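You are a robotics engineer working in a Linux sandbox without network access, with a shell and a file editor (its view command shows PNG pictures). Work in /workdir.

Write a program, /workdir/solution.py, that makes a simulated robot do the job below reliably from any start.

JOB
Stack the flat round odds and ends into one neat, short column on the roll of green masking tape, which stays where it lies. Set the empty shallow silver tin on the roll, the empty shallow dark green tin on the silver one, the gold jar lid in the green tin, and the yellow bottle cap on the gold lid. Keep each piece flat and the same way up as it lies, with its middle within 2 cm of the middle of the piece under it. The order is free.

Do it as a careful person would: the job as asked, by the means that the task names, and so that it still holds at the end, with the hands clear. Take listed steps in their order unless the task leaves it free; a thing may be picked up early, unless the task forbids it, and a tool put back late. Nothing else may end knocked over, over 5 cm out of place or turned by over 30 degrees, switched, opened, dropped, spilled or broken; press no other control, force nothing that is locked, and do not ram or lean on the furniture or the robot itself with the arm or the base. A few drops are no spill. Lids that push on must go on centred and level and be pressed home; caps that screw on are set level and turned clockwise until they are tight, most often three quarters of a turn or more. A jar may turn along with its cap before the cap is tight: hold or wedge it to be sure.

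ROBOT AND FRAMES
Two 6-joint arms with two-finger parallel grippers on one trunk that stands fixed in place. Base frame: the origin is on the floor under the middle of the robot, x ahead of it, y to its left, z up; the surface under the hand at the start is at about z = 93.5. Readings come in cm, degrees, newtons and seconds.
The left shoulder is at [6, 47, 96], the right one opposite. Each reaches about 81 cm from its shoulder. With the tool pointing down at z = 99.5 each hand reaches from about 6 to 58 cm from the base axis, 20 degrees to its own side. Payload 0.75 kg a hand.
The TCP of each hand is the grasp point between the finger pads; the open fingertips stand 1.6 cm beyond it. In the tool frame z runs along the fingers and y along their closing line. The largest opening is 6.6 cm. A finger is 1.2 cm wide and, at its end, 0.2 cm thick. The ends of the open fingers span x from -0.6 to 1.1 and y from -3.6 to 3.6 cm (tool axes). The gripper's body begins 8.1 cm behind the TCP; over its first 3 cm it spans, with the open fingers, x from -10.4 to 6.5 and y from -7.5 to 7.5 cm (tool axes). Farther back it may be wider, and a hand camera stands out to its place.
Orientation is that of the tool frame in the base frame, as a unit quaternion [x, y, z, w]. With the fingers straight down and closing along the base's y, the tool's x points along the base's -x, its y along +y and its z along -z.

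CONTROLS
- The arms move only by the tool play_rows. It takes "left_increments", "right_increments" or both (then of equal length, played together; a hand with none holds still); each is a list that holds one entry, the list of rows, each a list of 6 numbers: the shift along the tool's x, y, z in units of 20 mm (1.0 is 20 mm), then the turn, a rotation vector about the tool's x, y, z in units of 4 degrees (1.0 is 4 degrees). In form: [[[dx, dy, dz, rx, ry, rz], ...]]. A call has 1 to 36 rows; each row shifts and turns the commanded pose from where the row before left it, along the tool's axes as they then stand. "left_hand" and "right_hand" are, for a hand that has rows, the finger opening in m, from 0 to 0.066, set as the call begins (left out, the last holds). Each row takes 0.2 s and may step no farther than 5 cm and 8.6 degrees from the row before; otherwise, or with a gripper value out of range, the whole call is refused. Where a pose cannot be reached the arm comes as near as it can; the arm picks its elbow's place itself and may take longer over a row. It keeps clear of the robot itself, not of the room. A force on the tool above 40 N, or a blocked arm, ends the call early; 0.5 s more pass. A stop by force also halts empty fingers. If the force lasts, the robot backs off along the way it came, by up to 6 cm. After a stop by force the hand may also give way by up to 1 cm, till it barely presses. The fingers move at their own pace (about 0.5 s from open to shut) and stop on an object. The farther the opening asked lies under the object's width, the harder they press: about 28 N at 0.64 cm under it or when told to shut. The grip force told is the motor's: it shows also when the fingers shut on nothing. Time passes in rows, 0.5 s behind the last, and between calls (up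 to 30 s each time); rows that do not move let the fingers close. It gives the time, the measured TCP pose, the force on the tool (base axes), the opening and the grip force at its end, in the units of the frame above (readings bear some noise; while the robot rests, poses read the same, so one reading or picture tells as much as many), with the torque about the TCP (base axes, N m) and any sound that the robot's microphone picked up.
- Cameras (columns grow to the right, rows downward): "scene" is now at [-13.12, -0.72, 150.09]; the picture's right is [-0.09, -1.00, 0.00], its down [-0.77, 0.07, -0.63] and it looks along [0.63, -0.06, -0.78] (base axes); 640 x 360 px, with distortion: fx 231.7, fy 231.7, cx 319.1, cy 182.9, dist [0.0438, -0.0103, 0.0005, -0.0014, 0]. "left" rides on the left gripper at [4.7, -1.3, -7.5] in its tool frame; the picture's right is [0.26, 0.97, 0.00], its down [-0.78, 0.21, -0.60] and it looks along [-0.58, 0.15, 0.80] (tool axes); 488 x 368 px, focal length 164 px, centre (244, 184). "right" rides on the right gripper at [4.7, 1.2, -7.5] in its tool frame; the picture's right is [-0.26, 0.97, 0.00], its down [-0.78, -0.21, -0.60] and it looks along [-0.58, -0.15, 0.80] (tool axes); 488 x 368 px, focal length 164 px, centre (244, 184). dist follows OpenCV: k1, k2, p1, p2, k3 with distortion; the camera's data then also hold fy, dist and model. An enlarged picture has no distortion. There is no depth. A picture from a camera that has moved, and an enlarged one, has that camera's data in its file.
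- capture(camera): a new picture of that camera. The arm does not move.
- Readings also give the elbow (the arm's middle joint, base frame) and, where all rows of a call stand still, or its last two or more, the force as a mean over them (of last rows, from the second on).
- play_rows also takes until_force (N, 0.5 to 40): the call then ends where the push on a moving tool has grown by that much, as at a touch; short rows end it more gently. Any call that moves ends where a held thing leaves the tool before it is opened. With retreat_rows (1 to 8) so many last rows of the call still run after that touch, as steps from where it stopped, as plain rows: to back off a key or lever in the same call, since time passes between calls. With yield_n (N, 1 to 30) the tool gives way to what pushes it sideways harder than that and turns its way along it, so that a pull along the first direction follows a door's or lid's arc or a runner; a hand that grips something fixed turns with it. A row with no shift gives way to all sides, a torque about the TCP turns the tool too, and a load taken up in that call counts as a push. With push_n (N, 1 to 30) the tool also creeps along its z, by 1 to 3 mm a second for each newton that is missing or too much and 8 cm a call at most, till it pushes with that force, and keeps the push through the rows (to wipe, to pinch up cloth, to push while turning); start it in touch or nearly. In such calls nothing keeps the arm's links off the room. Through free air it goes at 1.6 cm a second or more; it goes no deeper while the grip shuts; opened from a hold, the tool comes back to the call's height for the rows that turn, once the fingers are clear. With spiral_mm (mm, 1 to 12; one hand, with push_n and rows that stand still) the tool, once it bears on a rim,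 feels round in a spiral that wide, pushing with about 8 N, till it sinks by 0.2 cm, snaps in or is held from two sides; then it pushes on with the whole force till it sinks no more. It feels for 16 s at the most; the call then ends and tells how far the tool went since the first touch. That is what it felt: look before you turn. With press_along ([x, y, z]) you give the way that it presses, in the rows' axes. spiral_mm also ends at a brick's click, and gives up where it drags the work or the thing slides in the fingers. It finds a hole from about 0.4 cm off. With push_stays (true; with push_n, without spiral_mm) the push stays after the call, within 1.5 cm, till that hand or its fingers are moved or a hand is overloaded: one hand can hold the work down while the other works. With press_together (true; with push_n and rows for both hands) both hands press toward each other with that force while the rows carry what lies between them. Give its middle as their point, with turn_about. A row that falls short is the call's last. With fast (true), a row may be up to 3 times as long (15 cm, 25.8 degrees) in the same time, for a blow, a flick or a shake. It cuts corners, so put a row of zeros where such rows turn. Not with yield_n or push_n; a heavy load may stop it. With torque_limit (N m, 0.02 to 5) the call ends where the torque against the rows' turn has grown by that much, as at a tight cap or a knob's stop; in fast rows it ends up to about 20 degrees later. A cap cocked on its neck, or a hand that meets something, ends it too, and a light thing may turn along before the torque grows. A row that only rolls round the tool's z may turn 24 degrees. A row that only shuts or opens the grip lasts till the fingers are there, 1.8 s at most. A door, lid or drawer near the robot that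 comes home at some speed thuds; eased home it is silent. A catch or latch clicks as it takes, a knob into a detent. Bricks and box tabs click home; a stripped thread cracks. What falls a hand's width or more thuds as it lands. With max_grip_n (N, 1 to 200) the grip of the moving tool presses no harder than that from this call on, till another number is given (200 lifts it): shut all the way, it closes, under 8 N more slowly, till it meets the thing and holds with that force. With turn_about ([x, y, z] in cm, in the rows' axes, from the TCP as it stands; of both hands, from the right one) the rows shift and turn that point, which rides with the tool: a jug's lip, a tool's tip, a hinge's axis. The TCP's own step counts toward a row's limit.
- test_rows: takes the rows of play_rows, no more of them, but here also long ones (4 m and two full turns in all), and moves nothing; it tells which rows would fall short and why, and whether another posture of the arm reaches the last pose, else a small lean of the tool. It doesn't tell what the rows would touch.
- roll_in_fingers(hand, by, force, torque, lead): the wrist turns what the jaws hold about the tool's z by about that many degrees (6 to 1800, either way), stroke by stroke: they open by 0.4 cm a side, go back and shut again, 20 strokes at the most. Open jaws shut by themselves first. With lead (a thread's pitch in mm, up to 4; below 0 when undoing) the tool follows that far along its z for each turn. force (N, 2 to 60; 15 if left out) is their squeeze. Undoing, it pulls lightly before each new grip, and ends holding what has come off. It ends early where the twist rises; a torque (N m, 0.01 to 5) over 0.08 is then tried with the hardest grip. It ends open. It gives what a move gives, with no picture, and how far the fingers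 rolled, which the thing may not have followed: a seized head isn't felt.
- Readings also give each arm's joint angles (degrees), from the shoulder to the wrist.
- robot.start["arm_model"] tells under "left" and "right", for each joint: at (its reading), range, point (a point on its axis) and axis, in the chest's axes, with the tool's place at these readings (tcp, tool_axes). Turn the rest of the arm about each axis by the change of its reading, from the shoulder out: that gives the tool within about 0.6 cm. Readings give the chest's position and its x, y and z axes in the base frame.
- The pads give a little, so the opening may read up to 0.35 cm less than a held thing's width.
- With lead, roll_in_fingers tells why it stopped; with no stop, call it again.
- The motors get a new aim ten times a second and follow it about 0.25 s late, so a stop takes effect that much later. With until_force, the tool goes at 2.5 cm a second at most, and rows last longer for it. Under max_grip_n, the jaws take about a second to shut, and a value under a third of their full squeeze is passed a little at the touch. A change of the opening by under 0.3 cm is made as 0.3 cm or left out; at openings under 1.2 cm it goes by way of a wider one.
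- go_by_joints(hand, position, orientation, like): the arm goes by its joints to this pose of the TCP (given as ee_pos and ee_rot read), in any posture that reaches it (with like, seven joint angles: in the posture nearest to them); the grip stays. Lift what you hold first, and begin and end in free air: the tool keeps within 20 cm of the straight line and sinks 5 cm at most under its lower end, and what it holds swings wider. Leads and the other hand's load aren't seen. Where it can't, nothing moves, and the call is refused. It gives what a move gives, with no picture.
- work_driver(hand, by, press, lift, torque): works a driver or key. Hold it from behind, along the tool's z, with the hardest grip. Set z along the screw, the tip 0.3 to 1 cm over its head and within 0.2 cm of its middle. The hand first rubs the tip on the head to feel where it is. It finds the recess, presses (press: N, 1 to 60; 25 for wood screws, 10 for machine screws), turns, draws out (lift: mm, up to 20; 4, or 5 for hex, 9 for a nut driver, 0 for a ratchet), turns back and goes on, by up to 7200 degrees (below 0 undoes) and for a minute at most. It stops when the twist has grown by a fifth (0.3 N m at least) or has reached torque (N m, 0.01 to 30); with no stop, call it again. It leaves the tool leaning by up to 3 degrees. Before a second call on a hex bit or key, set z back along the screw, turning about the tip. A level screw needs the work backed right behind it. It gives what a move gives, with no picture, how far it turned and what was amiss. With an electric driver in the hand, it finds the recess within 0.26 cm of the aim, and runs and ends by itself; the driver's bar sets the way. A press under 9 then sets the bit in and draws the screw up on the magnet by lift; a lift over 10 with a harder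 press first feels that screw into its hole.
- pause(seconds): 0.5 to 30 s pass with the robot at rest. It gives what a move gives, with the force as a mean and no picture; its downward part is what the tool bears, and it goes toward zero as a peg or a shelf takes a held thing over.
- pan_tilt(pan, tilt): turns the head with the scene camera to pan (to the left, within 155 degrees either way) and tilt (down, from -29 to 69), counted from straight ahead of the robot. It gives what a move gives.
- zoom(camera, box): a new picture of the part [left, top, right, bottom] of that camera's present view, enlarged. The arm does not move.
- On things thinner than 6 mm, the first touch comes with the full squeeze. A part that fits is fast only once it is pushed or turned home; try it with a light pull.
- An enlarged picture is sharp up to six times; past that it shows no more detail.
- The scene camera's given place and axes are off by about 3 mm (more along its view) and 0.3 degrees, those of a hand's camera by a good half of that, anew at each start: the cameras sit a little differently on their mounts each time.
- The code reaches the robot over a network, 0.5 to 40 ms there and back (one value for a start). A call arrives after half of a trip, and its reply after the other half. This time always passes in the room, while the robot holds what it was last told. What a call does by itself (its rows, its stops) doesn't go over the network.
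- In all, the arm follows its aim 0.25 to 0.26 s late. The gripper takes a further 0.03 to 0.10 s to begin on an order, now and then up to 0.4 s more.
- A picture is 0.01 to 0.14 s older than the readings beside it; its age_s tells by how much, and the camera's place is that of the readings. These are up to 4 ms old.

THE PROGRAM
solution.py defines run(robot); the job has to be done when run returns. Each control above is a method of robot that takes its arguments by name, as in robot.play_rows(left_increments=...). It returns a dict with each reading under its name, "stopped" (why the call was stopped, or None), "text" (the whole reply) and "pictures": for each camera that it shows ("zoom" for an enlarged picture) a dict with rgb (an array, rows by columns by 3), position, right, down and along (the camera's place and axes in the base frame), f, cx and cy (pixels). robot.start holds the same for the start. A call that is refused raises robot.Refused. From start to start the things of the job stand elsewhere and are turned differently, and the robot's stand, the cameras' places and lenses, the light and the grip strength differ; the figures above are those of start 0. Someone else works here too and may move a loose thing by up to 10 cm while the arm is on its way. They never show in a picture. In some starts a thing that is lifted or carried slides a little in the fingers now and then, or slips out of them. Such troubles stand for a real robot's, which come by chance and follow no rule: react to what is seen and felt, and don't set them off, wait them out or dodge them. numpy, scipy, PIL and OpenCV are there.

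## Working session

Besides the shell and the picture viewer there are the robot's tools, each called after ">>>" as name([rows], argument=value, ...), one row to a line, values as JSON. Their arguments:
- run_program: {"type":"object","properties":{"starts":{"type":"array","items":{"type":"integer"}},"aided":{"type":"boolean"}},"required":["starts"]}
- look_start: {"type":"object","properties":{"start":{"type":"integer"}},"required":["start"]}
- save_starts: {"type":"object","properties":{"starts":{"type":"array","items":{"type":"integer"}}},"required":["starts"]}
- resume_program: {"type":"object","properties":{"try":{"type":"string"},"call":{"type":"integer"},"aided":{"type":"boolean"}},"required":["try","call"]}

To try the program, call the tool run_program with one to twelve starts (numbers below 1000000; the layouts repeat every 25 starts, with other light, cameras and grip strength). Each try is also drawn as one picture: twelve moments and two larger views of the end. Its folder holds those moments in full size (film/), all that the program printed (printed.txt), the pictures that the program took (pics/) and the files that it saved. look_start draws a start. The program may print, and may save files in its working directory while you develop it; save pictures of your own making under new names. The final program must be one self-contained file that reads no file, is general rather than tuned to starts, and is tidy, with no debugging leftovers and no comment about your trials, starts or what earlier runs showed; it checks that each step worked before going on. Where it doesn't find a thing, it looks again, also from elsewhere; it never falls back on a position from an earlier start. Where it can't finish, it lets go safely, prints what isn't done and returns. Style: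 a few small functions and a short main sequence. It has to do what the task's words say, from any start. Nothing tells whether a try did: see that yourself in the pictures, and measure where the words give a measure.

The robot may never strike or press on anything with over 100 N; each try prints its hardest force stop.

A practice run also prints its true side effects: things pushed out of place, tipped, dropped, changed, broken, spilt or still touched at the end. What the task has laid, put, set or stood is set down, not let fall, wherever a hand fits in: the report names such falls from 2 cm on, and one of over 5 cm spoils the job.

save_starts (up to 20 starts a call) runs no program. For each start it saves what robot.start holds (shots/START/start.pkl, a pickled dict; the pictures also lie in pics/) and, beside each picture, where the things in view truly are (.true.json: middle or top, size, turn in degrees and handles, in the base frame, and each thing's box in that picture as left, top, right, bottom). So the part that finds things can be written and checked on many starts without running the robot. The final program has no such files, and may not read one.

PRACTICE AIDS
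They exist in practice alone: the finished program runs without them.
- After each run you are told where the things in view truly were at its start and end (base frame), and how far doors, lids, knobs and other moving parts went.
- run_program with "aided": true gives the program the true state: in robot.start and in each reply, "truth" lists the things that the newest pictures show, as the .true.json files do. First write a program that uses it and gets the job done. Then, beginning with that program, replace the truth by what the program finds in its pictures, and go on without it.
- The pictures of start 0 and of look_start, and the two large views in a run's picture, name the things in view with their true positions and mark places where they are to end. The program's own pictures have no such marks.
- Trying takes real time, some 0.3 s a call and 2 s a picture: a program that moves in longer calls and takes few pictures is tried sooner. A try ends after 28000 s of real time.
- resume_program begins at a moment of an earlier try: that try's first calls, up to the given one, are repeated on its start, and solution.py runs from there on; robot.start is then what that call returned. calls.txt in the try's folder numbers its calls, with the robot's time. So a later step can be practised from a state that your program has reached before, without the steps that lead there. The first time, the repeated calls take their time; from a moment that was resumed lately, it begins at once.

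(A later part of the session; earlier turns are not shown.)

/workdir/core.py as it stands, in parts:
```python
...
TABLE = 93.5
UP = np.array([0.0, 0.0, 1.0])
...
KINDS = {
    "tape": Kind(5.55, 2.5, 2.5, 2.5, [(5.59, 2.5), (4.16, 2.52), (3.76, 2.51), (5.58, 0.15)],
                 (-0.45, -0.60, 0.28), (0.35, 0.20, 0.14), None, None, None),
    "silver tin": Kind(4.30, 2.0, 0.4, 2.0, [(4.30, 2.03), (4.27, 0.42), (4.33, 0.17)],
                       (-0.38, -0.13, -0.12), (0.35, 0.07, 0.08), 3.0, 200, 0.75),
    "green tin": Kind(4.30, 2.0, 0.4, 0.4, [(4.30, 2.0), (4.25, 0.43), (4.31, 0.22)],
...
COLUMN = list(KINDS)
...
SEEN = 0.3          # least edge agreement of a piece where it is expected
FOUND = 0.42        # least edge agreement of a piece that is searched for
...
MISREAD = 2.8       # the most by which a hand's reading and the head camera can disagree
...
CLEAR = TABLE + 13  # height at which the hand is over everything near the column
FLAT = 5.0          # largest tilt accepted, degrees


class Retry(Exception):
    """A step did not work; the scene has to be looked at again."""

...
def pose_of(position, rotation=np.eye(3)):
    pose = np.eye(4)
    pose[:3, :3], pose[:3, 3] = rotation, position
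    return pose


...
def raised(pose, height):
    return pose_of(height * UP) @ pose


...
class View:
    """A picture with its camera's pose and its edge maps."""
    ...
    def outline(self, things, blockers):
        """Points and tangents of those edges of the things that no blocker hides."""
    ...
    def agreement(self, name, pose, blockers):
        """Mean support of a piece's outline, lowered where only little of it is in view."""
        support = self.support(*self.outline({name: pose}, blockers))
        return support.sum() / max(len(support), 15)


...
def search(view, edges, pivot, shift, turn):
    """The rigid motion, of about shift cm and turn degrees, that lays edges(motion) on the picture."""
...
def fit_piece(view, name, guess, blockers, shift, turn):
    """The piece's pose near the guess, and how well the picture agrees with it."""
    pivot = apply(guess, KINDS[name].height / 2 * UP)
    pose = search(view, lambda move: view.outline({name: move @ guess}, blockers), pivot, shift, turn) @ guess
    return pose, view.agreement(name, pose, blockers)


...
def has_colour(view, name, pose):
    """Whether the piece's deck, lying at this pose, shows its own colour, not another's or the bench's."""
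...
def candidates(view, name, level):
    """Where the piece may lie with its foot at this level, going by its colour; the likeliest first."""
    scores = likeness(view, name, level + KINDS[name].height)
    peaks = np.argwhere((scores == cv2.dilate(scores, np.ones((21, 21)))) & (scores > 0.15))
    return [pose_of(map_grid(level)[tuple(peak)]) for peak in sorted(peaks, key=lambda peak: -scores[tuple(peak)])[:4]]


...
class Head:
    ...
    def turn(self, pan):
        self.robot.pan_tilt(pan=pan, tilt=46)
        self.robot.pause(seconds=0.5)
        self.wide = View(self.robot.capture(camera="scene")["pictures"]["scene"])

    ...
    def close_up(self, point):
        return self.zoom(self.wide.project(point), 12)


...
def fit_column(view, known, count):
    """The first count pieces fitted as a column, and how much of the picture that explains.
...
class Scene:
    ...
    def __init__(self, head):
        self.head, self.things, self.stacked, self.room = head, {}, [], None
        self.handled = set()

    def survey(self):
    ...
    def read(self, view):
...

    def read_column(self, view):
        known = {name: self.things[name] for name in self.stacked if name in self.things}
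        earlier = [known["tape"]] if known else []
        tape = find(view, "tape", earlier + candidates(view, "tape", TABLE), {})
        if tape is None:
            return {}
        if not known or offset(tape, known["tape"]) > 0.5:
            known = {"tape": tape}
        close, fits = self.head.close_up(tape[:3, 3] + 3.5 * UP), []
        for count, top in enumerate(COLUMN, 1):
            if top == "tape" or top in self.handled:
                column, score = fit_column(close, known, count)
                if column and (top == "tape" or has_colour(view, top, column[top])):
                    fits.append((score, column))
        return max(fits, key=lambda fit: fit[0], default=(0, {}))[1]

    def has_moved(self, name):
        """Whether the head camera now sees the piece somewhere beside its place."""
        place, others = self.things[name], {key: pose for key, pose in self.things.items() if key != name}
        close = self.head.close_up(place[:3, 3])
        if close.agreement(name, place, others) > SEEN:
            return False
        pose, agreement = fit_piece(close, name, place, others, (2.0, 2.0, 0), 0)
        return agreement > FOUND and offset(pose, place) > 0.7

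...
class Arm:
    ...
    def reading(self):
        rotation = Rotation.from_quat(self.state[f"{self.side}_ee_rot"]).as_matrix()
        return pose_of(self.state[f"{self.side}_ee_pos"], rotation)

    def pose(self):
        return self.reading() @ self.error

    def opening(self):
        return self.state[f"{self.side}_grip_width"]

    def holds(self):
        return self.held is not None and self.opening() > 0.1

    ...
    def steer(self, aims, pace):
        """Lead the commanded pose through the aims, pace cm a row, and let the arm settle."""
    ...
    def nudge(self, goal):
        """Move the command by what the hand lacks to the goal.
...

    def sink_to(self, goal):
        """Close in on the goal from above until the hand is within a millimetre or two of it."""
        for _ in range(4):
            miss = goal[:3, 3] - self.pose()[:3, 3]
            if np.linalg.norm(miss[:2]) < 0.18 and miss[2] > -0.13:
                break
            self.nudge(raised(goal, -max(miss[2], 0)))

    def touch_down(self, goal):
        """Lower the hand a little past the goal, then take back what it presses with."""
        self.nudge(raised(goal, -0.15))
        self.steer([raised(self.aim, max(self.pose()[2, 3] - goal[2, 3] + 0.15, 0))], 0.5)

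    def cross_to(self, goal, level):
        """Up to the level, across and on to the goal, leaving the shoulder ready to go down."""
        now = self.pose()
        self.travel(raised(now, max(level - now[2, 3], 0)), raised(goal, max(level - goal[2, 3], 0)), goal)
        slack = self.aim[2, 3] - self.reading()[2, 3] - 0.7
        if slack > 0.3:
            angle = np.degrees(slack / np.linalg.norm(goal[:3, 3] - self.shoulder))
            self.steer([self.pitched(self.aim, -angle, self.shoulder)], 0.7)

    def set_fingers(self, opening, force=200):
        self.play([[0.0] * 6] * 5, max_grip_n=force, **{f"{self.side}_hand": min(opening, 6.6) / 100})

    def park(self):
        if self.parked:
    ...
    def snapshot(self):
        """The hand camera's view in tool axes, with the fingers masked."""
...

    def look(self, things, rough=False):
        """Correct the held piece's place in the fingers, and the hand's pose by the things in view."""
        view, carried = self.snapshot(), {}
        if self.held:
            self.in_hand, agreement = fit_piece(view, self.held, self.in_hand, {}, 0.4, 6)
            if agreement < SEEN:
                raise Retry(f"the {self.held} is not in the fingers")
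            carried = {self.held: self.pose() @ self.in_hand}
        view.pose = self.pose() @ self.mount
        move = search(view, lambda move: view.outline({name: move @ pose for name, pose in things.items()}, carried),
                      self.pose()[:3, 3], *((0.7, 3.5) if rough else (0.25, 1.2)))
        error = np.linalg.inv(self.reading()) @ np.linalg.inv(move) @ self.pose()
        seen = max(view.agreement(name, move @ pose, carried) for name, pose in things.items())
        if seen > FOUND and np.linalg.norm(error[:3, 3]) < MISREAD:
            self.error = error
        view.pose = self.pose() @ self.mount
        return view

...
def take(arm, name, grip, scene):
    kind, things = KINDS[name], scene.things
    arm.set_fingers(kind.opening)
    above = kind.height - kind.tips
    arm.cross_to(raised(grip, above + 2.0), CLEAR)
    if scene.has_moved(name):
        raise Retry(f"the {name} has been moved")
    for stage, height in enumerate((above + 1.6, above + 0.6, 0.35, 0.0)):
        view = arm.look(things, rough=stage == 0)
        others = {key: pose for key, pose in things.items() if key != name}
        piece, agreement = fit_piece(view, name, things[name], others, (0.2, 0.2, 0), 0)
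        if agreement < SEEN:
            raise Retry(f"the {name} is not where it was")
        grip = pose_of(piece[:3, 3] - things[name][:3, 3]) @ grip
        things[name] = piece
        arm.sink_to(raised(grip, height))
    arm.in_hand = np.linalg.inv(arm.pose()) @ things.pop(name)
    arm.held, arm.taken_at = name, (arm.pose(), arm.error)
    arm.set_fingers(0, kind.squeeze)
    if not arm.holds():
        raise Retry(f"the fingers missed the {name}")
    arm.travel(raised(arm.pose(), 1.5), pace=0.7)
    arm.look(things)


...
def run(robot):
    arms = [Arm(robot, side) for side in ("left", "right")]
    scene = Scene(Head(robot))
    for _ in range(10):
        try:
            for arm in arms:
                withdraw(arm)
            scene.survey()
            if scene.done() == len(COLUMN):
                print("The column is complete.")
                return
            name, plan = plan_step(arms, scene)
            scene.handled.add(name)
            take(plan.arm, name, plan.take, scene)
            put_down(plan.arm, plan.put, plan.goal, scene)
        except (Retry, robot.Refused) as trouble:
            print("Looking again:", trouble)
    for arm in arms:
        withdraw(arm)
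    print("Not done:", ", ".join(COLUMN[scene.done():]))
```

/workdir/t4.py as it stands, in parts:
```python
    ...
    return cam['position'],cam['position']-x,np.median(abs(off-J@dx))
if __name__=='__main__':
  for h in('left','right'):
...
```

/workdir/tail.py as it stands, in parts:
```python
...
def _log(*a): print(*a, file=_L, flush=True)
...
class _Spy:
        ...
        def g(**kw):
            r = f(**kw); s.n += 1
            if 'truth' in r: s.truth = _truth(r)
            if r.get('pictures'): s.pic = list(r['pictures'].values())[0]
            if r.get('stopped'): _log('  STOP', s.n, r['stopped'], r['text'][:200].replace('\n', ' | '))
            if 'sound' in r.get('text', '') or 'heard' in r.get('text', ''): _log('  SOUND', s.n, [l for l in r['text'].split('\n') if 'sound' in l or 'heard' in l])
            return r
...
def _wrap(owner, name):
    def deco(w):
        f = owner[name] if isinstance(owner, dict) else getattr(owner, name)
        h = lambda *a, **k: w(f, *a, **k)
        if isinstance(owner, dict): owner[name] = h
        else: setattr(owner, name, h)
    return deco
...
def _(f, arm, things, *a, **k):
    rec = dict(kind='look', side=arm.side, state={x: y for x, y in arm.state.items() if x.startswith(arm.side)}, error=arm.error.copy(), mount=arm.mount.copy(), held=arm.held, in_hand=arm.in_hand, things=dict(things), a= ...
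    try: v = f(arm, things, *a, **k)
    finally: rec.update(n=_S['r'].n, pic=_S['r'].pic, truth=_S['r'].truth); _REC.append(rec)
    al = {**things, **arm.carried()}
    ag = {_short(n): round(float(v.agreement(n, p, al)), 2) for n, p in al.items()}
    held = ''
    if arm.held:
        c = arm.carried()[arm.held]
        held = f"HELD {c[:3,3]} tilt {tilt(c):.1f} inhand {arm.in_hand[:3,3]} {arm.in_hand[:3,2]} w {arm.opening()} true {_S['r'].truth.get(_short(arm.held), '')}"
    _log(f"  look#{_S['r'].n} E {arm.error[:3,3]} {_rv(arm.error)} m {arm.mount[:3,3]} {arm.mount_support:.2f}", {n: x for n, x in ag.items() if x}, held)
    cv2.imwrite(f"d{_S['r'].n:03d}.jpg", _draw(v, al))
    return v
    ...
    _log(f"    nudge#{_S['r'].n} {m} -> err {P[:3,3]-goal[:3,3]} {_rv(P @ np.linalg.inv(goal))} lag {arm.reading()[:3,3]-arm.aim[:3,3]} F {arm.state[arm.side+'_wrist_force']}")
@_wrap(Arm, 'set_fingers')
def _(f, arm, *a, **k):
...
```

View /workdir/view/m14.png

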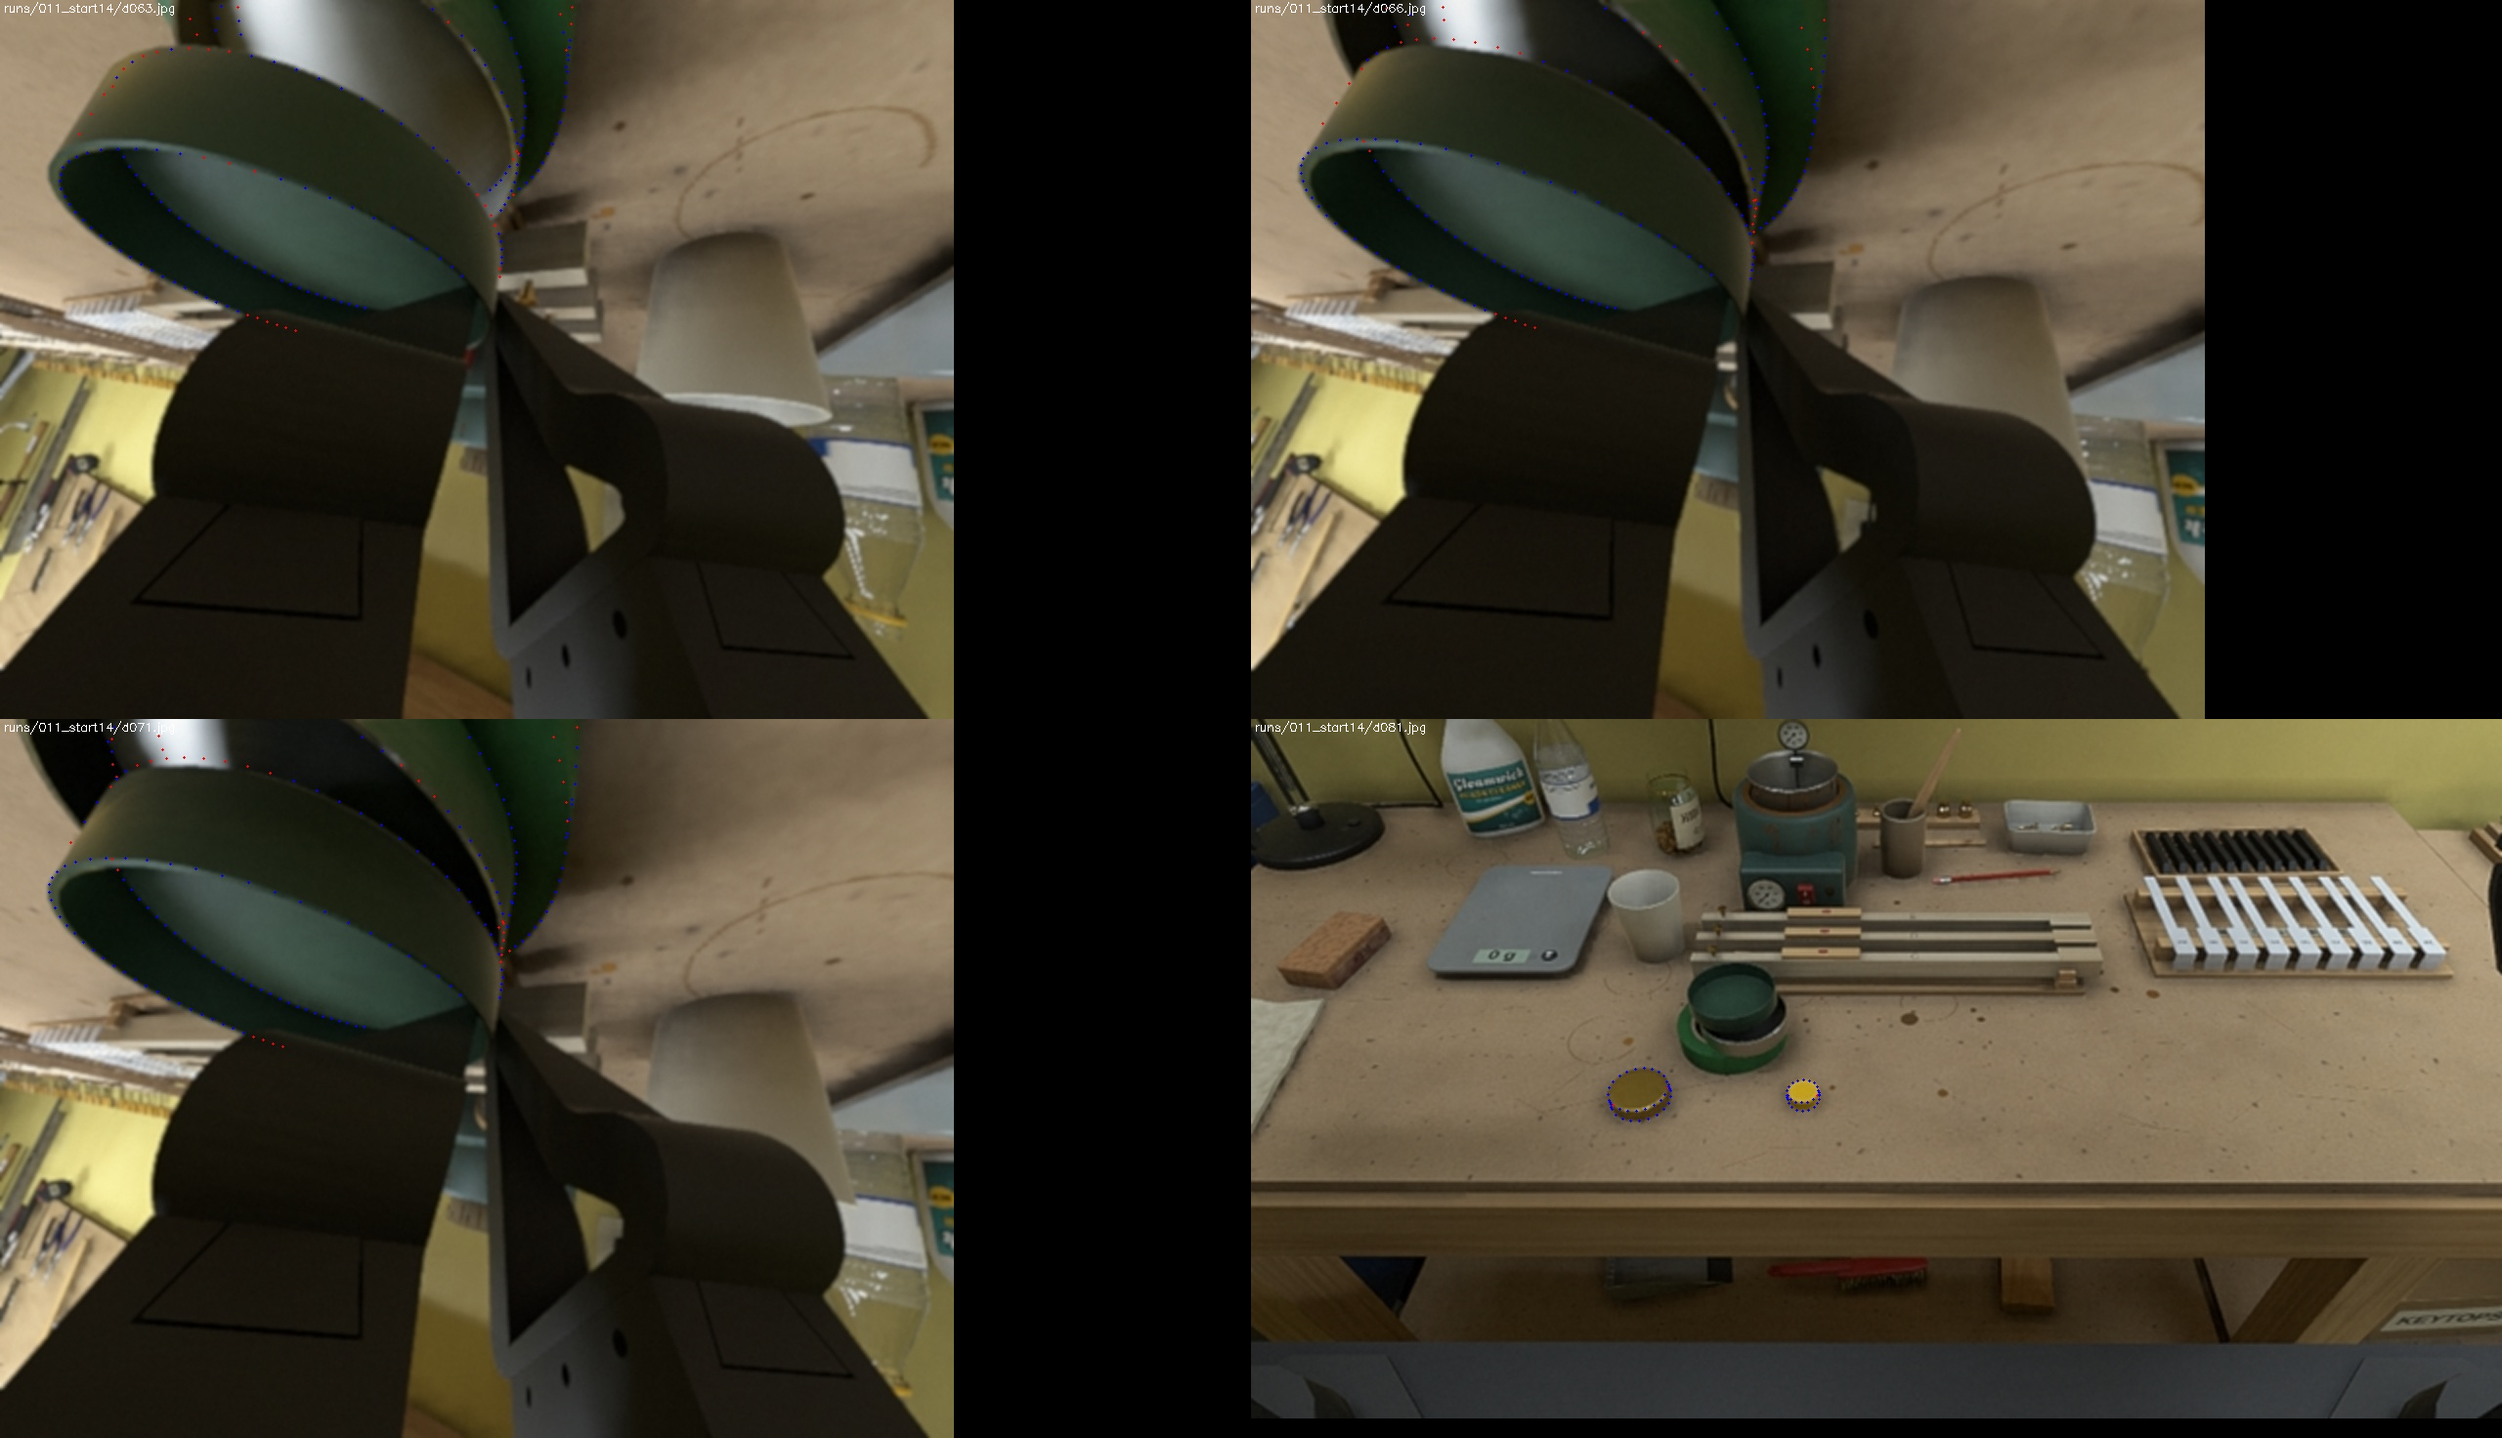

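```bash
cd /workdir && cat > t10.py <<'EOF'
"""error of the held piece's estimate over the column, by grip"""
import re, glob, sys, numpy as np
np.set_printoptions(precision=2, suppress=True, linewidth=200)
num = lambda s: np.array([float(x) for x in re.findall(r'-?\d+\.?\d*', s)])
H = dict(silver=1.0, green=1.0, jar=0.75, bottle=0.62)
for f in sorted(sum((glob.glob(f'runs/{a}*/dev.txt') for a in sys.argv[1:]), [])):
    off = np.zeros(3); L = open(f).read().split('\n'); out = []
    for i, l in enumerate(L):
        if l.startswith('survey') and 'tape [' in l and 'masking' not in l and "'tape'" in L[i+1]:
            off = num(l.split('tape ')[1])[:3] - num(L[i+1].split("'tape': ")[1])[:3]; off[2] = 0
        if l.startswith('PLAN'):
            m = re.match(r'PLAN (\w+) \w+ (\w+) cost (\d+) take (\[.*?\]) (\[.*?\]) put (\[.*?\]) (\[.*?\]) goal (\[.*?\])', l)
            name, arm = m[1], m[2]; put, ang, goal = num(m[6]), num(m[7]), num(m[8])
            y = np.array([-np.sin(np.radians(ang[0])), np.cos(np.radians(ang[0]))])
            side = np.sign((put - goal)[:2] @ y) if name in ('silver', 'green') else 0
            out.append(f"\n {name:6s} {arm:5s} c{m[3]:>2} p{ang[1]:.0f} s{side:+.0f} gz{goal[2]:.0f}: "); k = 0
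        if 'HELD' in l and 'true (' in l:
            k += 1
            e = num(l.split('HELD')[1])[:3] - off + [0, 0, H[name]] - num(l.split('true')[1])[:3]
            if k > 1: out.append(f"{np.linalg.norm(e[:2]):.1f}/{e[2]:+.1f} ")
    print(f[5:-8], ''.join(out))
EOF
python3 t10.py 010 011 009
```

```text
009_start4 
 silver left  c 4 p20 s-1 gz96: 0.1/+0.1 0.0/+0.0 0.1/-0.1 0.0/+0.1 
 green  right c10 p25 s-1 gz98: 
 green  right c10 p25 s-1 gz98: 0.2/+0.2 0.2/+0.2 0.2/+0.2 0.1/+0.2 
 green  left  c 5 p25 s-1 gz98: 0.1/+0.2 0.1/+0.2 0.2/+0.2 0.2/+0.2 
 jar    left  c 5 p25 s+0 gz98: 0.0/+0.1 0.2/+0.1 0.1/+0.0 0.1/+0.1 
 bottle right c 5 p25 s+0 gz100: 0.3/+0.2 0.2/+0.1 0.2/+0.1 0.1/+0.0 
009_start6 
 silver left  c15 p35 s-1 gz96: 0.1/+0.0 0.1/+0.0 0.1/+0.0 0.1/+0.0 
 green  right c21 p40 s+1 gz98: 0.2/+0.1 0.4/+0.1 0.4/+0.1 0.5/+0.2 
 jar    left  c23 p40 s+0 gz98: 0.3/+0.1 0.3/+0.1 0.3/+0.1 0.1/+0.1 
 bottle left  c24 p40 s+0 gz100: 0.3/+0.1 0.5/+0.1 0.5/+0.2 0.4/+0.2 
010_start0 
 silver left  c 3 p20 s-1 gz96: 
 silver left  c 3 p20 s-1 gz96: 
 silver left  c 3 p20 s-1 gz96: 
 silver left  c 3 p20 s-1 gz96: 
 silver left  c 3 p20 s-1 gz96: 0.1/+0.1 0.1/+0.1 0.2/+0.1 
 green  right c29 p40 s-1 gz98: 0.8/+1.2 0.8/+0.9 0.9/+1.0 
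 green  left  c 5 p25 s-1 gz98: 0.2/+0.2 0.1/+0.2 0.1/+0.2 
 jar    left  c 5 p25 s+0 gz98: 0.2/-0.1 0.2/+0.0 0.2/+0.1 0.1/+0.1 
 bottle left  c 8 p25 s+0 gz100: 0.6/-0.2 0.3/-0.1 0.3/+0.0 
010_start17 
 silver left  c 0 p10 s-1 gz96: 0.1/+0.2 0.1/+0.2 0.1/+0.3 
 green  left  c 5 p10 s+1 gz98: 
 green  left  c 6 p15 s+1 gz98: 0.2/+0.2 0.2/+0.2 0.2/+0.2 
 green  left  c 0 p10 s-1 gz98: 0.3/+0.2 0.2/+0.1 0.2/+0.1 
 green  left  c 0 p10 s-1 gz98: 0.3/+0.2 0.1/+0.2 0.1/+0.3 
 jar    left  c 0 p10 s+0 gz98: 0.1/+0.1 0.1/+0.0 0.1/+0.1 0.0/+0.1 
 bottle left  c 1 p10 s+0 gz100: 0.1/-0.0 0.1/+0.0 0.1/+0.2 
010_start3 
 silver left  c 0 p10 s-1 gz96: 0.1/+0.2 0.1/+0.1 0.1/+0.2 
 green  right c23 p10 s+1 gz94: 7.1/-1.5 7.0/-1.8 6.9/-2.0 
 green  left  c 0 p10 s-1 gz98: 0.0/+0.1 0.2/+0.2 0.2/+0.2 
 jar    left  c 0 p10 s+0 gz98: 0.1/+0.2 0.1/+0.1 0.1/+0.0 0.1/+0.1 
 bottle left  c 5 p10 s+0 gz100: 0.3/-0.0 0.1/+0.1 0.1/+0.2 
010_start7 
 silver left  c27 p15 s-1 gz94: 0.3/+0.5 0.1/+0.0 0.1/+0.0 
 silver right c 6 p25 s+1 gz96: 0.1/+0.1 0.1/+0.1 0.0/+0.1 
 green  right c 0 p10 s+1 gz98: 0.1/+0.1 0.1/+0.0 0.1/+0.1 
 jar    right c 4 p10 s+0 gz98: 0.2/+0.1 0.1/+0.0 0.1/+0.0 0.1/+0.1 
 bottle right c 0 p10 s+0 gz100: 0.2/+0.1 0.1/+0.2 0.1/+0.3 
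010_start8 
 silver left  c 1 p15 s-1 gz96: 0.1/+0.2 0.1/+0.1 0.2/+0.2 
 green  left  c38 p45 s-1 gz98: 0.4/+0.1 0.3/+0.1 0.5/+0.2 
 jar    left  c 2 p20 s+0 gz98: 0.1/+0.0 0.1/+0.1 0.0/-0.1 0.0/+0.1 
 bottle left  c 2 p20 s+0 gz100: 0.2/+0.1 0.2/+0.1 0.1/+0.2 
010_start9 
 silver left  c17 p35 s-1 gz96: 
 silver left  c21 p35 s-1 gz96: 0.1/+0.0 0.1/+0.0 0.1/+0.0 
 green  right c21 p35 s-1 gz98: 0.5/+0.5 0.2/+0.2 0.1/+0.1 
 jar    left  c23 p40 s+0 gz98: 0.2/+0.0 0.2/+0.0 0.3/+0.0 0.1/+0.0 
 bottle right c21 p40 s+0 gz100: 0.1/-0.0 0.1/-0.0 0.1/+0.0 
011_start1 
 silver left  c 0 p10 s-1 gz96: 0.1/+0.0 0.0/+0.0 0.0/+0.1 
 green  left  c 7 p20 s+1 gz98: 0.2/+0.1 0.2/+0.2 0.1/+0.2 
 jar    left  c 0 p10 s+0 gz98: 0.2/+0.1 0.2/+0.1 0.1/-0.1 0.1/+0.0 
 bottle left  c 1 p10 s+0 gz100: 0.2/-0.0 0.2/+0.1 0.2/+0.1 
011_start10 
 silver left  c 2 p20 s-1 gz96: 0.2/+0.0 0.1/+0.1 0.1/+0.1 
 green  right c18 p40 s+1 gz98: 0.2/+0.0 0.3/+0.1 0.2/+0.0 
 jar    left  c 5 p25 s+0 gz98: 0.1/+0.1 0.2/+0.1 0.0/-0.1 0.1/+0.0 
 bottle left  c 7 p25 s+0 gz100: 0.2/+0.0 0.2/+0.1 0.1/+0.1 
011_start11 
 silver left  c 4 p20 s-1 gz96: 0.1/+0.0 0.0/+0.0 0.1/+0.0 
 green  right c 5 p25 s+1 gz98: 0.2/+0.1 0.1/+0.1 0.1/+0.1 
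 jar    left  c 5 p25 s+0 gz98: 0.1/+0.1 0.1/+0.1 0.2/+0.1 0.1/+0.1 
 bottle right c 5 p25 s+0 gz100: 0.4/+0.1 0.2/-0.0 0.1/+0.0 
011_start12 
 silver left  c 0 p10 s-1 gz96: 
 silver left  c 0 p10 s-1 gz96: 0.2/+0.4 0.1/+0.2 0.0/+0.2 
 green  left  c24 p40 s+1 gz98: 0.1/+0.0 0.2/+0.0 0.2/+0.1 
 jar    left  c 0 p10 s+0 gz98: 0.0/+0.2 0.0/+0.1 0.0/-0.0 0.0/+0.1 
 bottle left  c 1 p10 s+0 gz100: 0.1/+0.0 0.1/+0.0 0.1/+0.2 
011_start13 
 silver left  c 4 p20 s-1 gz96: 0.0/+0.1 0.0/-0.1 0.0/+0.0 
 green  right c 6 p20 s+1 gz98: 
 green  right c 5 p25 s+1 gz98: 0.2/+0.2 0.2/+0.2 0.1/+0.2 
 jar    left  c 5 p25 s+0 gz98: 0.2/+0.0 0.2/+0.1 0.2/+0.0 0.1/-0.0 
 bottle right c 5 p25 s+0 gz100: 0.3/+0.1 0.2/+0.0 0.2/+0.1 
011_start14 
 silver left  c 0 p10 s-1 gz96: 0.2/+0.2 0.0/+0.3 0.0/+0.1 
 green  left  c24 p40 s+1 gz98: 0.8/+0.7 1.1/+1.0 1.0/+0.9 
011_start2 
 silver left  c 2 p20 s-1 gz96: 0.0/+0.1 0.1/-0.0 0.2/-0.2 
 green  right c18 p40 s+1 gz98: 0.2/+0.1 0.3/+0.2 0.4/+0.2 
 jar    left  c 5 p25 s+0 gz98: 0.0/+0.1 0.1/+0.1 0.1/+0.1 0.1/+0.2 
 bottle left  c 7 p25 s+0 gz100: 0.1/-0.0 0.2/+0.0 0.2/+0.1 
011_start5 
 silver left  c 0 p10 s-1 gz96: 0.2/+0.2 0.1/+0.1 0.3/+0.4 
 green  left  c 6 p15 s+1 gz98: 0.1/+0.2 0.2/+0.2 0.2/+0.1 
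 jar    left  c 0 p10 s+0 gz98: 0.1/+0.1 0.2/+0.2 0.1/+0.0 0.1/+0.1 
 bottle left  c 1 p10 s+0 gz100: 0.1/+0.0 0.2/+0.1 0.2/+0.3 
```

```bash
cd /workdir && cat > t11.py <<'EOF'
import re, glob, sys, numpy as np
num = lambda s: np.array([float(x) for x in re.findall(r'-?\d+\.?\d*', s)])
free, last = [], []
for f in sorted(sum((glob.glob(f'runs/{a}*/dev.txt') for a in sys.argv[1:]), [])):
    held = False; prev = None
    for l in open(f):
        if l.startswith('PLAN'): held = False
        if 'HELD' in l: held = True
        if 'nudge#' in l:
            m = re.findall(r'\[.*?\]', l); lag = num(m[3]); ask = num(m[0]); err = num(m[1])
            if not held: free.append((lag[2], lag[2] - prev if prev is not None else 0, ask[2], err[2]))
            prev = lag[2]
        if 'travel' in l: prev = None
free = np.array(free)
print(len(free), np.percentile(free[:, 0], [0, 1, 10, 50, 90, 99, 100]).round(2), np.percentile(free[:, 1], [0, 1, 10, 50, 90, 99, 100]).round(2))
print(free[np.argsort(-free[:, 0])[:12]]); print(free[np.argsort(-free[:, 1])[:12]])
EOF
python3 t11.py 009 010 011
```

```text
359 [-1.11 -1.02 -0.66 -0.25 -0.04  0.1   0.11] [-0.43 -0.28 -0.13  0.    0.14  0.31  0.4 ]
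[[ 0.11  0.03 -0.17  0.03]
 [ 0.11  0.12 -1.41  0.12]
 [ 0.1  -0.01 -0.35 -0.  ]
 [ 0.1   0.14 -0.89  0.13]
 [ 0.1   0.07 -0.97  0.07]
 [ 0.08  0.16 -1.38  0.17]
 [ 0.07  0.03 -0.17  0.03]
 [ 0.05 -0.05 -0.45 -0.05]
 [ 0.05 -0.02 -0.37 -0.03]
 [ 0.05  0.1  -1.39  0.09]
 [ 0.04  0.   -1.61  0.  ]
 [ 0.04  0.08 -0.9   0.09]]
[[-0.64  0.4  -1.09  0.4 ]
 [-0.31  0.39 -0.61  0.39]
 [-0.56  0.36 -1.26  0.36]
 [-0.45  0.32 -1.43  0.29]
 [-0.16  0.31 -1.35  0.31]
 [-0.18  0.3  -0.76  0.31]
 [-0.82  0.29 -1.44  0.29]
 [-0.14  0.28 -0.86  0.28]
 [-0.19  0.27 -0.81  0.27]
 [-0.12  0.27 -1.34  0.27]
 [-0.3   0.27 -0.54  0.27]
 [-0.22  0.26 -1.35  0.26]]
```

```bash
cd /workdir && cat > t12.py <<'EOF'
"""change of the hand error between the take and the first look at the put"""
import pickle, glob, sys, numpy as np
from core import *
np.set_printoptions(precision=2, suppress=True, linewidth=200)
rows = []
for d in sorted(sum((glob.glob(f'runs/{a}*') for a in sys.argv[1:]), [])):
    R = [r for r in pickle.load(open(d + '/rec.pkl', 'rb')) if r['kind'] == 'look']
    for i, r in enumerate(R[:-1]):
        if r['k'].get('rough'):
            j = i
            while j + 1 < len(R) and R[j+1]['held'] == r['held'] and not R[j+1]['k'].get('rough'): j += 1
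            if j == i: continue
            s = r['side']; Q = Rotation.from_quat(r['state'][s + '_ee_rot']).as_matrix()
            E0, E1 = r['error'], R[j]['error']
            dt = Q @ (E1[:3, 3] - E0[:3, 3]); dr = Q @ np.degrees(Rotation.from_matrix(E1[:3, :3] @ E0[:3, :3].T).as_rotvec())
            rows.append((r['held'] is not None, *dt, *dr, *(Q @ E1[:3, 3])))
            if np.linalg.norm(dt) > 0.7: print(d, r['n'], r['held'], dt, dr, 'abs', Q @ E1[:3, 3])
rows = np.array(rows)
for h in (0, 1):
    x = rows[rows[:, 0] == h][:, 1:]; print(h, len(x), 'mean', x.mean(0), '\n   std', x.std(0), '\n   p90', np.percentile(abs(x), 90, axis=0))
EOF
python3 t12.py 009 010 011
```

```text
runs/009_start4 10 None [ 0.05 -0.76 -0.08] [ 2.86 -4.27 -3.46] abs [ 0.05 -0.76 -0.08]
runs/009_start4 55 None [-0.72  1.78 -0.13] [-0.75  0.37 -3.64] abs [ 0.1   0.13 -0.03]
runs/009_start6 47 None [-0.42  1.6  -0.93] [-7.12 -2.14  3.79] abs [-0.42  1.6  -0.93]
runs/009_start6 59 green tin [ 0.59 -0.01 -0.56] [-1.43  1.25 -2.69] abs [-0.43  1.33 -1.28]
runs/010_start0 11 None [0.88 0.24 0.11] [ 1.42  1.35 -1.16] abs [0.88 0.24 0.11]
runs/010_start0 115 green tin [-0.64  0.44  0.95] [2.66 2.43 0.93] abs [-0.45  0.22  1.23]
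runs/010_start17 10 None [-0.82 -0.58  0.12] [-0.58 -2.84  4.28] abs [-0.82 -0.58  0.12]
runs/010_start17 67 green tin [-0.42  0.74  0.14] [-0.17 -1.24 -0.01] abs [-1.11 -0.6   0.22]
runs/010_start3 43 None [-2.12 -4.22 -0.2 ] [-7.06  2.25 -8.16] abs [-2.12 -4.22 -0.2 ]
runs/010_start3 59 green tin [ 1.05 -0.9  -0.39] [-6.08 -1.55 -4.37] abs [ 0.77 -5.57 -1.85]
runs/010_start3 79 None [ 0.94 -0.12 -0.13] [-2.98 -1.13  1.37] abs [ 0.64 -1.05 -0.01]
runs/010_start3 94 green tin [-0.8  -0.05  0.24] [1.46 1.59 0.93] abs [ 0.1  -1.05  0.18]
runs/010_start7 42 None [-0.67  0.2   0.33] [ 1.95 -0.26 -0.25] abs [-0.67  0.2   0.33]
runs/010_start9 51 None [-0.47 -0.28 -0.48] [-3.23  0.15  1.63] abs [-0.47 -0.28 -0.48]
runs/010_start9 122 None [-0.73  0.39 -0.19] [-0.72  4.35  0.47] abs [-1.03 -0.26 -0.47]
runs/011_start1 11 None [-0.73 -0.56 -0.15] [2.77 0.04 0.05] abs [-0.73 -0.56 -0.15]
runs/011_start10 11 None [-0.77 -0.01 -0.12] [-2.08  1.17  1.21] abs [-0.77 -0.01 -0.12]
runs/011_start10 47 None [-0.86  0.43 -0.36] [-2.89 -1.53  1.71] abs [-0.86  0.43 -0.36]
runs/011_start12 56 None [-0.57 -0.21 -0.39] [ 0.14  0.38 -0.38] abs [-0.55 -0.51 -0.31]
runs/011_start14 63 green tin [-0.66  0.17  1.03] [-0.17 -0.02 -1.34] abs [-0.41  0.52  0.96]
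runs/011_start2 44 None [-0.32 -1.25  0.16] [ 2.84  2.8  -2.69] abs [-0.32 -1.25  0.16]
0 72 mean [-0.1  -0.06 -0.03 -0.17 -0.08 -0.13 -0.19 -0.15 -0.04] 
   std [0.41 0.63 0.19 1.78 1.49 1.87 0.55 0.7  0.21] 
   p90 [0.73 0.54 0.3  2.89 2.41 3.28 0.88 0.88 0.33]
1 68 mean [ 0.03 -0.01  0.05 -0.06  0.09 -0.14 -0.2  -0.18 -0.04] 
   std [0.29 0.24 0.24 0.96 1.16 1.29 0.5  0.83 0.39] 
   p90 [0.44 0.4  0.33 0.94 1.75 2.41 0.95 0.95 0.44]
```

```bash
cd /workdir && cat > t13.py <<'EOF'
"""replay the looks over the column and compare the held piece with the truth"""
import pickle, glob, sys, numpy as np, importlib
import core
from core import *
np.set_printoptions(precision=2, suppress=True, linewidth=200)
N = dict(zip(COLUMN, ['tape', 'silver', 'green', 'lid', 'cap']))
class Rb:
    def capture(s, camera): return {'pictures': {camera: s.pic}}
def sequences(prefixes):
    for d in sorted(sum((glob.glob(f'runs/{a}*') for a in prefixes), [])):
        A = pickle.load(open(d + '/rec.pkl', 'rb')); R = [r for r in A if r['kind'] == 'look']
        for i, r in enumerate(R):
            if r['held'] and (r['k'].get('rough') or r['a']) and not (R[i-1]['k'].get('rough') and R[i-1]['held']):
                j = i + 1
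                while j < len(R) and R[j]['held'] == r['held'] and not R[j]['k'].get('rough'): j += 1
                z = [x for x in A if x['kind'] == 'zoom' and x['n'] < r['n'] and 'tape' in x['truth']]
                if 'tape' in r['things'] and z: yield d, R[i:j], r['things']['tape'][:3, 3] - z[-1]['truth']['tape'][0]
def replay(seq, off, prior):
    r = seq[0]; arm = Arm.__new__(Arm); arm.robot = Rb(); arm.side = r['side']
    arm.error, arm.mount, arm.held, arm.in_hand = r['error'], r['mount'], r['held'], r['in_hand']
    out = []
    for k, r in enumerate(seq):
        arm.state, arm.robot.pic = r['state'], r['pic']
        try: v = prior(arm, r['things'], k)
        except Retry: out.append([9, 9, 9]); continue
        T = r['truth'].get(N[arm.held])
        if T: out.append(arm.carried()[arm.held][:3, 3] + [0, 0, KINDS[arm.held].height / 2] - off * [1, 1, 0] - T[0])
    return np.array(out)
if __name__ == '__main__':
    S = list(sequences(['009', '010', '011']))
    pickle.dump(S, open('seqs.pkl', 'wb')); print(len(S))
EOF
python3 t13.py
cat > t14.py <<'EOF'
from t13 import *
import multiprocessing as mp
S = [s for s in pickle.load(open('seqs.pkl', 'rb')) if not (s[0].endswith('010_start3') and s[1][0]['n'] == 59)]
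def look(self, things, shift, turn):
    view = self.snapshot()
    self.in_hand, agreement = fit_piece(view, self.held, self.in_hand, {}, 0.4, 6)
    if agreement < SEEN: raise Retry('x')
    carried = {self.held: self.pose() @ self.in_hand}
    view.pose = self.pose() @ self.mount
    move = search(view, lambda move: view.outline({name: move @ pose for name, pose in things.items()}, carried), self.pose()[:3, 3], shift, turn)
    error = np.linalg.inv(self.reading()) @ np.linalg.inv(move) @ self.pose()
    seen = max(view.agreement(name, move @ pose, carried) for name, pose in things.items())
    if seen > FOUND and np.linalg.norm(error[:3, 3]) < MISREAD: self.error = error
def job(P):
    cv2.setNumThreads(1)
    E = [replay(seq, off, lambda arm, th, k: look(arm, th, *P[min(k, 1)])) for d, seq, off in S]
    last = np.array([np.linalg.norm(e[-1] - [0, 0, .1]) for e in E if len(e)]); first = np.array([np.linalg.norm(e[0] - [0, 0, .1]) for e in E if len(e)])
    bad = [(s[0][5:], s[1][0]['n'], e[-1]) for s, e in zip(S, E) if len(e) and np.linalg.norm(e[-1] - [0, 0, .1]) > 0.45]
    return f"{P} first {first.mean():.3f} {first.max():.2f} last {last.mean():.3f} {last.max():.2f} {bad}"
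if __name__ == '__main__':
    Ps = [((0.7, 3.5), (0.25, 1.2)), (((0.45, 0.45, 0.22), 2.0), ((0.2, 0.2, 0.1), 1.0)), (((0.35, 0.35, 0.15), 1.5), ((0.15, 0.15, 0.07), 0.7)), (((0.6, 0.6, 0.25), 3.0), ((0.25, 0.25, 0.1), 1.2))]
    for o in mp.Pool(2).imap(job, Ps): print(o)
EOF
OMP_NUM_THREADS=1 python3 t14.py
```

```text
68
((0.7, 3.5), (0.25, 1.2)) first 0.226 1.35 last 0.199 1.30 [('009_start6', 59, array([-0.45, -0.11,  0.19])), ('009_start6', 134, array([-0.38,  0.23,  0.2 ])), ('010_start0', 115, array([-0.69, -0.57,  1.05])), ('010_start8', 57, array([-0.55, -0.07,  0.21])), ('011_start14', 63, array([-0.89,  0.45,  0.85]))]
(((0.45, 0.45, 0.22), 2.0), ((0.2, 0.2, 0.1), 1.0)) first 0.186 0.60 last 0.168 0.47 [('009_start6', 59, array([-0.45, -0.11,  0.19])), ('009_start6', 134, array([-0.38,  0.23,  0.21])), ('010_start8', 57, array([-0.45, -0.06,  0.23]))]
(((0.35, 0.35, 0.15), 1.5), ((0.15, 0.15, 0.07), 0.7)) first 0.183 0.59 last 0.165 0.48 [('009_start6', 59, array([-0.45, -0.11,  0.19])), ('009_start6', 134, array([-0.37,  0.24,  0.2 ])), ('010_start8', 57, array([-0.46, -0.06,  0.24]))]
(((0.6, 0.6, 0.25), 3.0), ((0.25, 0.25, 0.1), 1.2)) first 0.189 0.61 last 0.167 0.48 [('009_start6', 59, array([-0.46, -0.11,  0.19])), ('009_start6', 134, array([-0.38,  0.24,  0.21])), ('010_start8', 57, array([-0.44, -0.06,  0.23]))]
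```

```bash
cd /workdir && cp core.py core_v1.py && python3 - <<'EOF'
s = open('core.py').read()
def rep(a, b):
    global s
    assert s.count(a) == 1, (s.count(a), a)
    s = s.replace(a, b)

rep('''FLAT = 5.0          # largest tilt accepted, degrees
''', '''FLAT = 5.0          # largest tilt accepted, degrees

# How far a hand's true pose may have strayed since its last look: (cm along x, y and z, degrees).
AFTER_TRAVEL, AFTER_CARRY, AFTER_NUDGE = ((0.7, 0.7, 0.4), 3.5), ((0.6, 0.6, 0.25), 3.0), ((0.25, 0.25, 0.1), 1.2)
''')

rep('''        self.handled = set()
''', '''        self.handled, self.column = set(), {}
''')
rep(s[s.index('    def read_column(self, view):'):s.index('    def has_moved(self, name):')],
'''    def read_column(self, view):
        """The column where it last stood or, failing that, wherever the tape is found."""
        for known in [self.column, *({"tape": guess} for guess in candidates(view, "tape", TABLE)[:2])]:
            if not known:
                continue
            close, fits = self.head.close_up(known["tape"][:3, 3] + 3.5 * UP), []
            for count, top in enumerate(COLUMN, 1):
                if top == "tape" or top in self.handled:
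                    column, score = fit_column(close, known, count)
                    if column and (top == "tape" or has_colour(view, top, column[top])):
                        fits.append((score, column))
            if fits:
                self.column = max(fits, key=lambda fit: fit[0])[1]
                return dict(self.column)
        return {}

    def lift_off(self, name):
        """The piece's pose, which the scene forgets."""
        self.handled.add(name)
        self.column.pop(name, None)
        return self.things.pop(name)

''')
rep('''            scene.handled.add(name)
''', '')
rep('@ things.pop(name)', '@ scene.lift_off(name)')

rep('''    def opening(self):
''', '''    def lag(self):
        """From the command to the reading; it points upward once the hand presses down on something."""
        return (self.reading() - self.aim)[:3, 3]

    def opening(self):
''')
rep(s[s.index('    def sink_to(self, goal):'):s.index('    def cross_to(self, goal, level):')],
'''    def sink_to(self, goal):
        """Close in on the goal from above, to a millimetre or two; False if something is in the way."""
        for _ in range(4):
            miss = goal[:3, 3] - self.pose()[:3, 3]
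            if np.linalg.norm(miss[:2]) < 0.18 and miss[2] > -0.13:
                break
            self.nudge(raised(goal, -max(miss[2], 0)))
            if self.lag()[2] > 0.35:
                self.ease(-0.3 * UP)
                return False
        return True

    def touch_down(self, goal):
        """Lower the hand at the goal until it bears on something."""
        free = self.lag()
        for depth in (0.15, 0.45, 0.75, 1.05):
            self.nudge(raised(goal, -depth))
            if self.lag()[2] - free[2] > 0.3:
                break
        self.ease(free)

    def ease(self, lag):
        """Take back what the hand presses with, given its lag in free air."""
        self.steer([pose_of(self.lag() - lag) @ self.aim], 0.5)

''')
rep('def look(self, things, rough=False):', 'def look(self, things, doubt=AFTER_NUDGE):')
rep("self.pose()[:3, 3], *((0.7, 3.5) if rough else (0.25, 1.2)))", "self.pose()[:3, 3], *doubt)")
rep('''        view = arm.look(things, rough=stage == 0)
        others''', '''        view = arm.look(things, AFTER_NUDGE if stage else AFTER_TRAVEL)
        others''')
rep('''        view = arm.look(things, rough=stage == 0)
        blockers''', '''        view = arm.look(things, AFTER_NUDGE if stage else AFTER_CARRY)
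        blockers''')
open('core.py', 'w').write(s)
EOF
grep -n "rough" core.py; python3 - <<'EOF'
import pickle, numpy as np
from core import *
np.set_printoptions(precision=2, suppress=True, linewidth=200)
import glob
# how far is the tape's colour guess from the fitted tape?
for d in sorted(glob.glob('runs/01[01]*')):
    R = [r for r in pickle.load(open(d + '/rec.pkl', 'rb')) if r['kind'] == 'zoom' and r['a'][1] > 30 and 'tape' in r['truth']][:6]
    o = []
    for r in R:
        c = candidates(View(r['pic']), 'tape', TABLE)
        o.append([round(float(np.linalg.norm(g[:2, 3] - r['truth']['tape'][0][:2])), 1) for g in c[:2]])
    print(d, o)
EOF
```

```text
200:        """For each point, 0 to 1 for how well an edge of the right direction passes through it."""
530:        """Lead the commanded pose through the aims, pace cm a row, and let the arm settle."""
544:        """Through the goals, or up to the shoulder's slack above them; those out of reach are drawn in."""
runs/010_start0 [[0.8], [0.8], [0.8], [0.8], [0.8], [0.4]]
runs/010_start17 [[0.8], [1.3], [1.3], [1.3], [1.1], [1.1]]
runs/010_start3 [[0.3], [0.4], [0.4], [0.4], [0.4], [0.4]]
runs/010_start7 [[0.4], [0.4], [0.8], [0.8], [0.8], [0.8]]
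runs/010_start8 [[0.4], [0.3], [0.3], [0.3], [0.3]]
runs/010_start9 [[1.2], [1.2], [1.3], [1.3], [1.3], [1.3]]
runs/011_start1 [[0.7], [0.9], [0.9], [0.9], [0.9]]
runs/011_start10 [[0.8], [1.0], [1.0], [1.0], [1.0]]
runs/011_start11 [[0.2], [0.3], [0.3], [0.3], [0.3]]
runs/011_start12 [[0.3], [0.3], [0.2], [0.2], [0.3], [0.2]]
runs/011_start13 [[0.0], [0.2], [0.2], [0.2], [0.2], [0.4]]
runs/011_start14 [[0.6], [0.3], [], [0.2], [], []]
runs/011_start2 [[0.4], [0.8], [0.7], [0.7], [0.7]]
runs/011_start5 [[0.3], [0.2], [0.2], [0.2], [0.2]]
```

```bash
cd /workdir && python3 - <<'EOF'
s = open('core.py').read()
def rep(a, b):
    global s
    assert s.count(a) == 1, (s.count(a), a)
    s = s.replace(a, b)
rep('''        for depth in (0.15, 0.45, 0.75, 1.05):
            self.nudge(raised(goal, -depth))
            if self.lag()[2] - free[2] > 0.3:
                break
''', '''        while self.lag()[2] < free[2] + 0.35 and self.pose()[2, 3] > goal[2, 3] - 1.0:
            self.nudge(raised(goal, self.pose()[2, 3] - goal[2, 3] - 0.3))
''')
rep('''    def sink_to(self, goal):
        """Close in on the goal from above, to a millimetre or two; False if something is in the way."""
''', '''    def sink_to(self, goal):
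        """Close in on the goal from above, to a millimetre or two or until the hand bears on something."""
''')
rep('''                self.ease(-0.3 * UP)
                return False
        return True
''', '''                self.ease(-0.3 * UP)
                break
        if self.pose()[2, 3] > goal[2, 3] + 0.8:
            raise Retry(f"something is in the way of the {self.side} hand")
''')
rep('''            self.in_hand, agreement = fit_piece(view, self.held, self.in_hand, {}, 0.4, 6)
            if agreement < SEEN:
                raise Retry(f"the {self.held} is not in the fingers")
            carried = {self.held: self.pose() @ self.in_hand}
        view.pose = self.pose() @ self.mount
''', '''            self.check_grip(view)
        view.pose, carried = self.pose() @ self.mount, self.carried()
''')
rep('''        view, carried = self.snapshot(), {}
''', '''        view = self.snapshot()
''')
rep('''    def look(self, things, doubt''', '''    def check_grip(self, view):
        """Find how the piece now sits in the fingers, as it may have slid or dropped out."""
        fits = [fit_piece(view, self.held, self.in_hand, {}, 0.4, 6)]
        if fits[0][1] < FOUND:
            fits.append(fit_piece(view, self.held, self.in_hand, {}, 0.9, 15))
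        in_hand, agreement = max(fits, key=lambda fit: fit[1])
        if agreement < SEEN or not self.holds():
            raise Retry(f"the {self.held} is not in the fingers")
        self.in_hand = in_hand

    def look(self, things, doubt''')
rep('''        """Correct the held piece's place in the fingers, and the hand's pose by the things in view."""''',
    '''        """Check the grip, and correct the hand's pose by the things in view."""''')
open('core.py', 'w').write(s)
t = open('tail.py').read()
t = t.replace("a=a, k=k)", "a=a, k=dict(rough=bool(a) and a[0] is not AFTER_NUDGE))")
t = t.replace('''@_wrap(Arm, 'set_fingers')''', '''@_wrap(Arm, 'ease')
def _(f, arm, *a, **k):
    p = arm.pose()[:3, 3]; f(arm, *a, **k); _log(f"    ease#{_S['r'].n} moved {arm.pose()[:3,3]-p} lag {arm.lag()}")
@_wrap(Arm, 'set_fingers')''')
open('tail.py', 'w').write(t)
EOF
sed -i "s/(r\['k'\].get('rough') or r\['a'\])/r['k'].get('rough')/" t13.py
cat core.py tail.py > solution.py; python3 -c "import solution"; rm -f dev.txt
```

```text
(no output)
```

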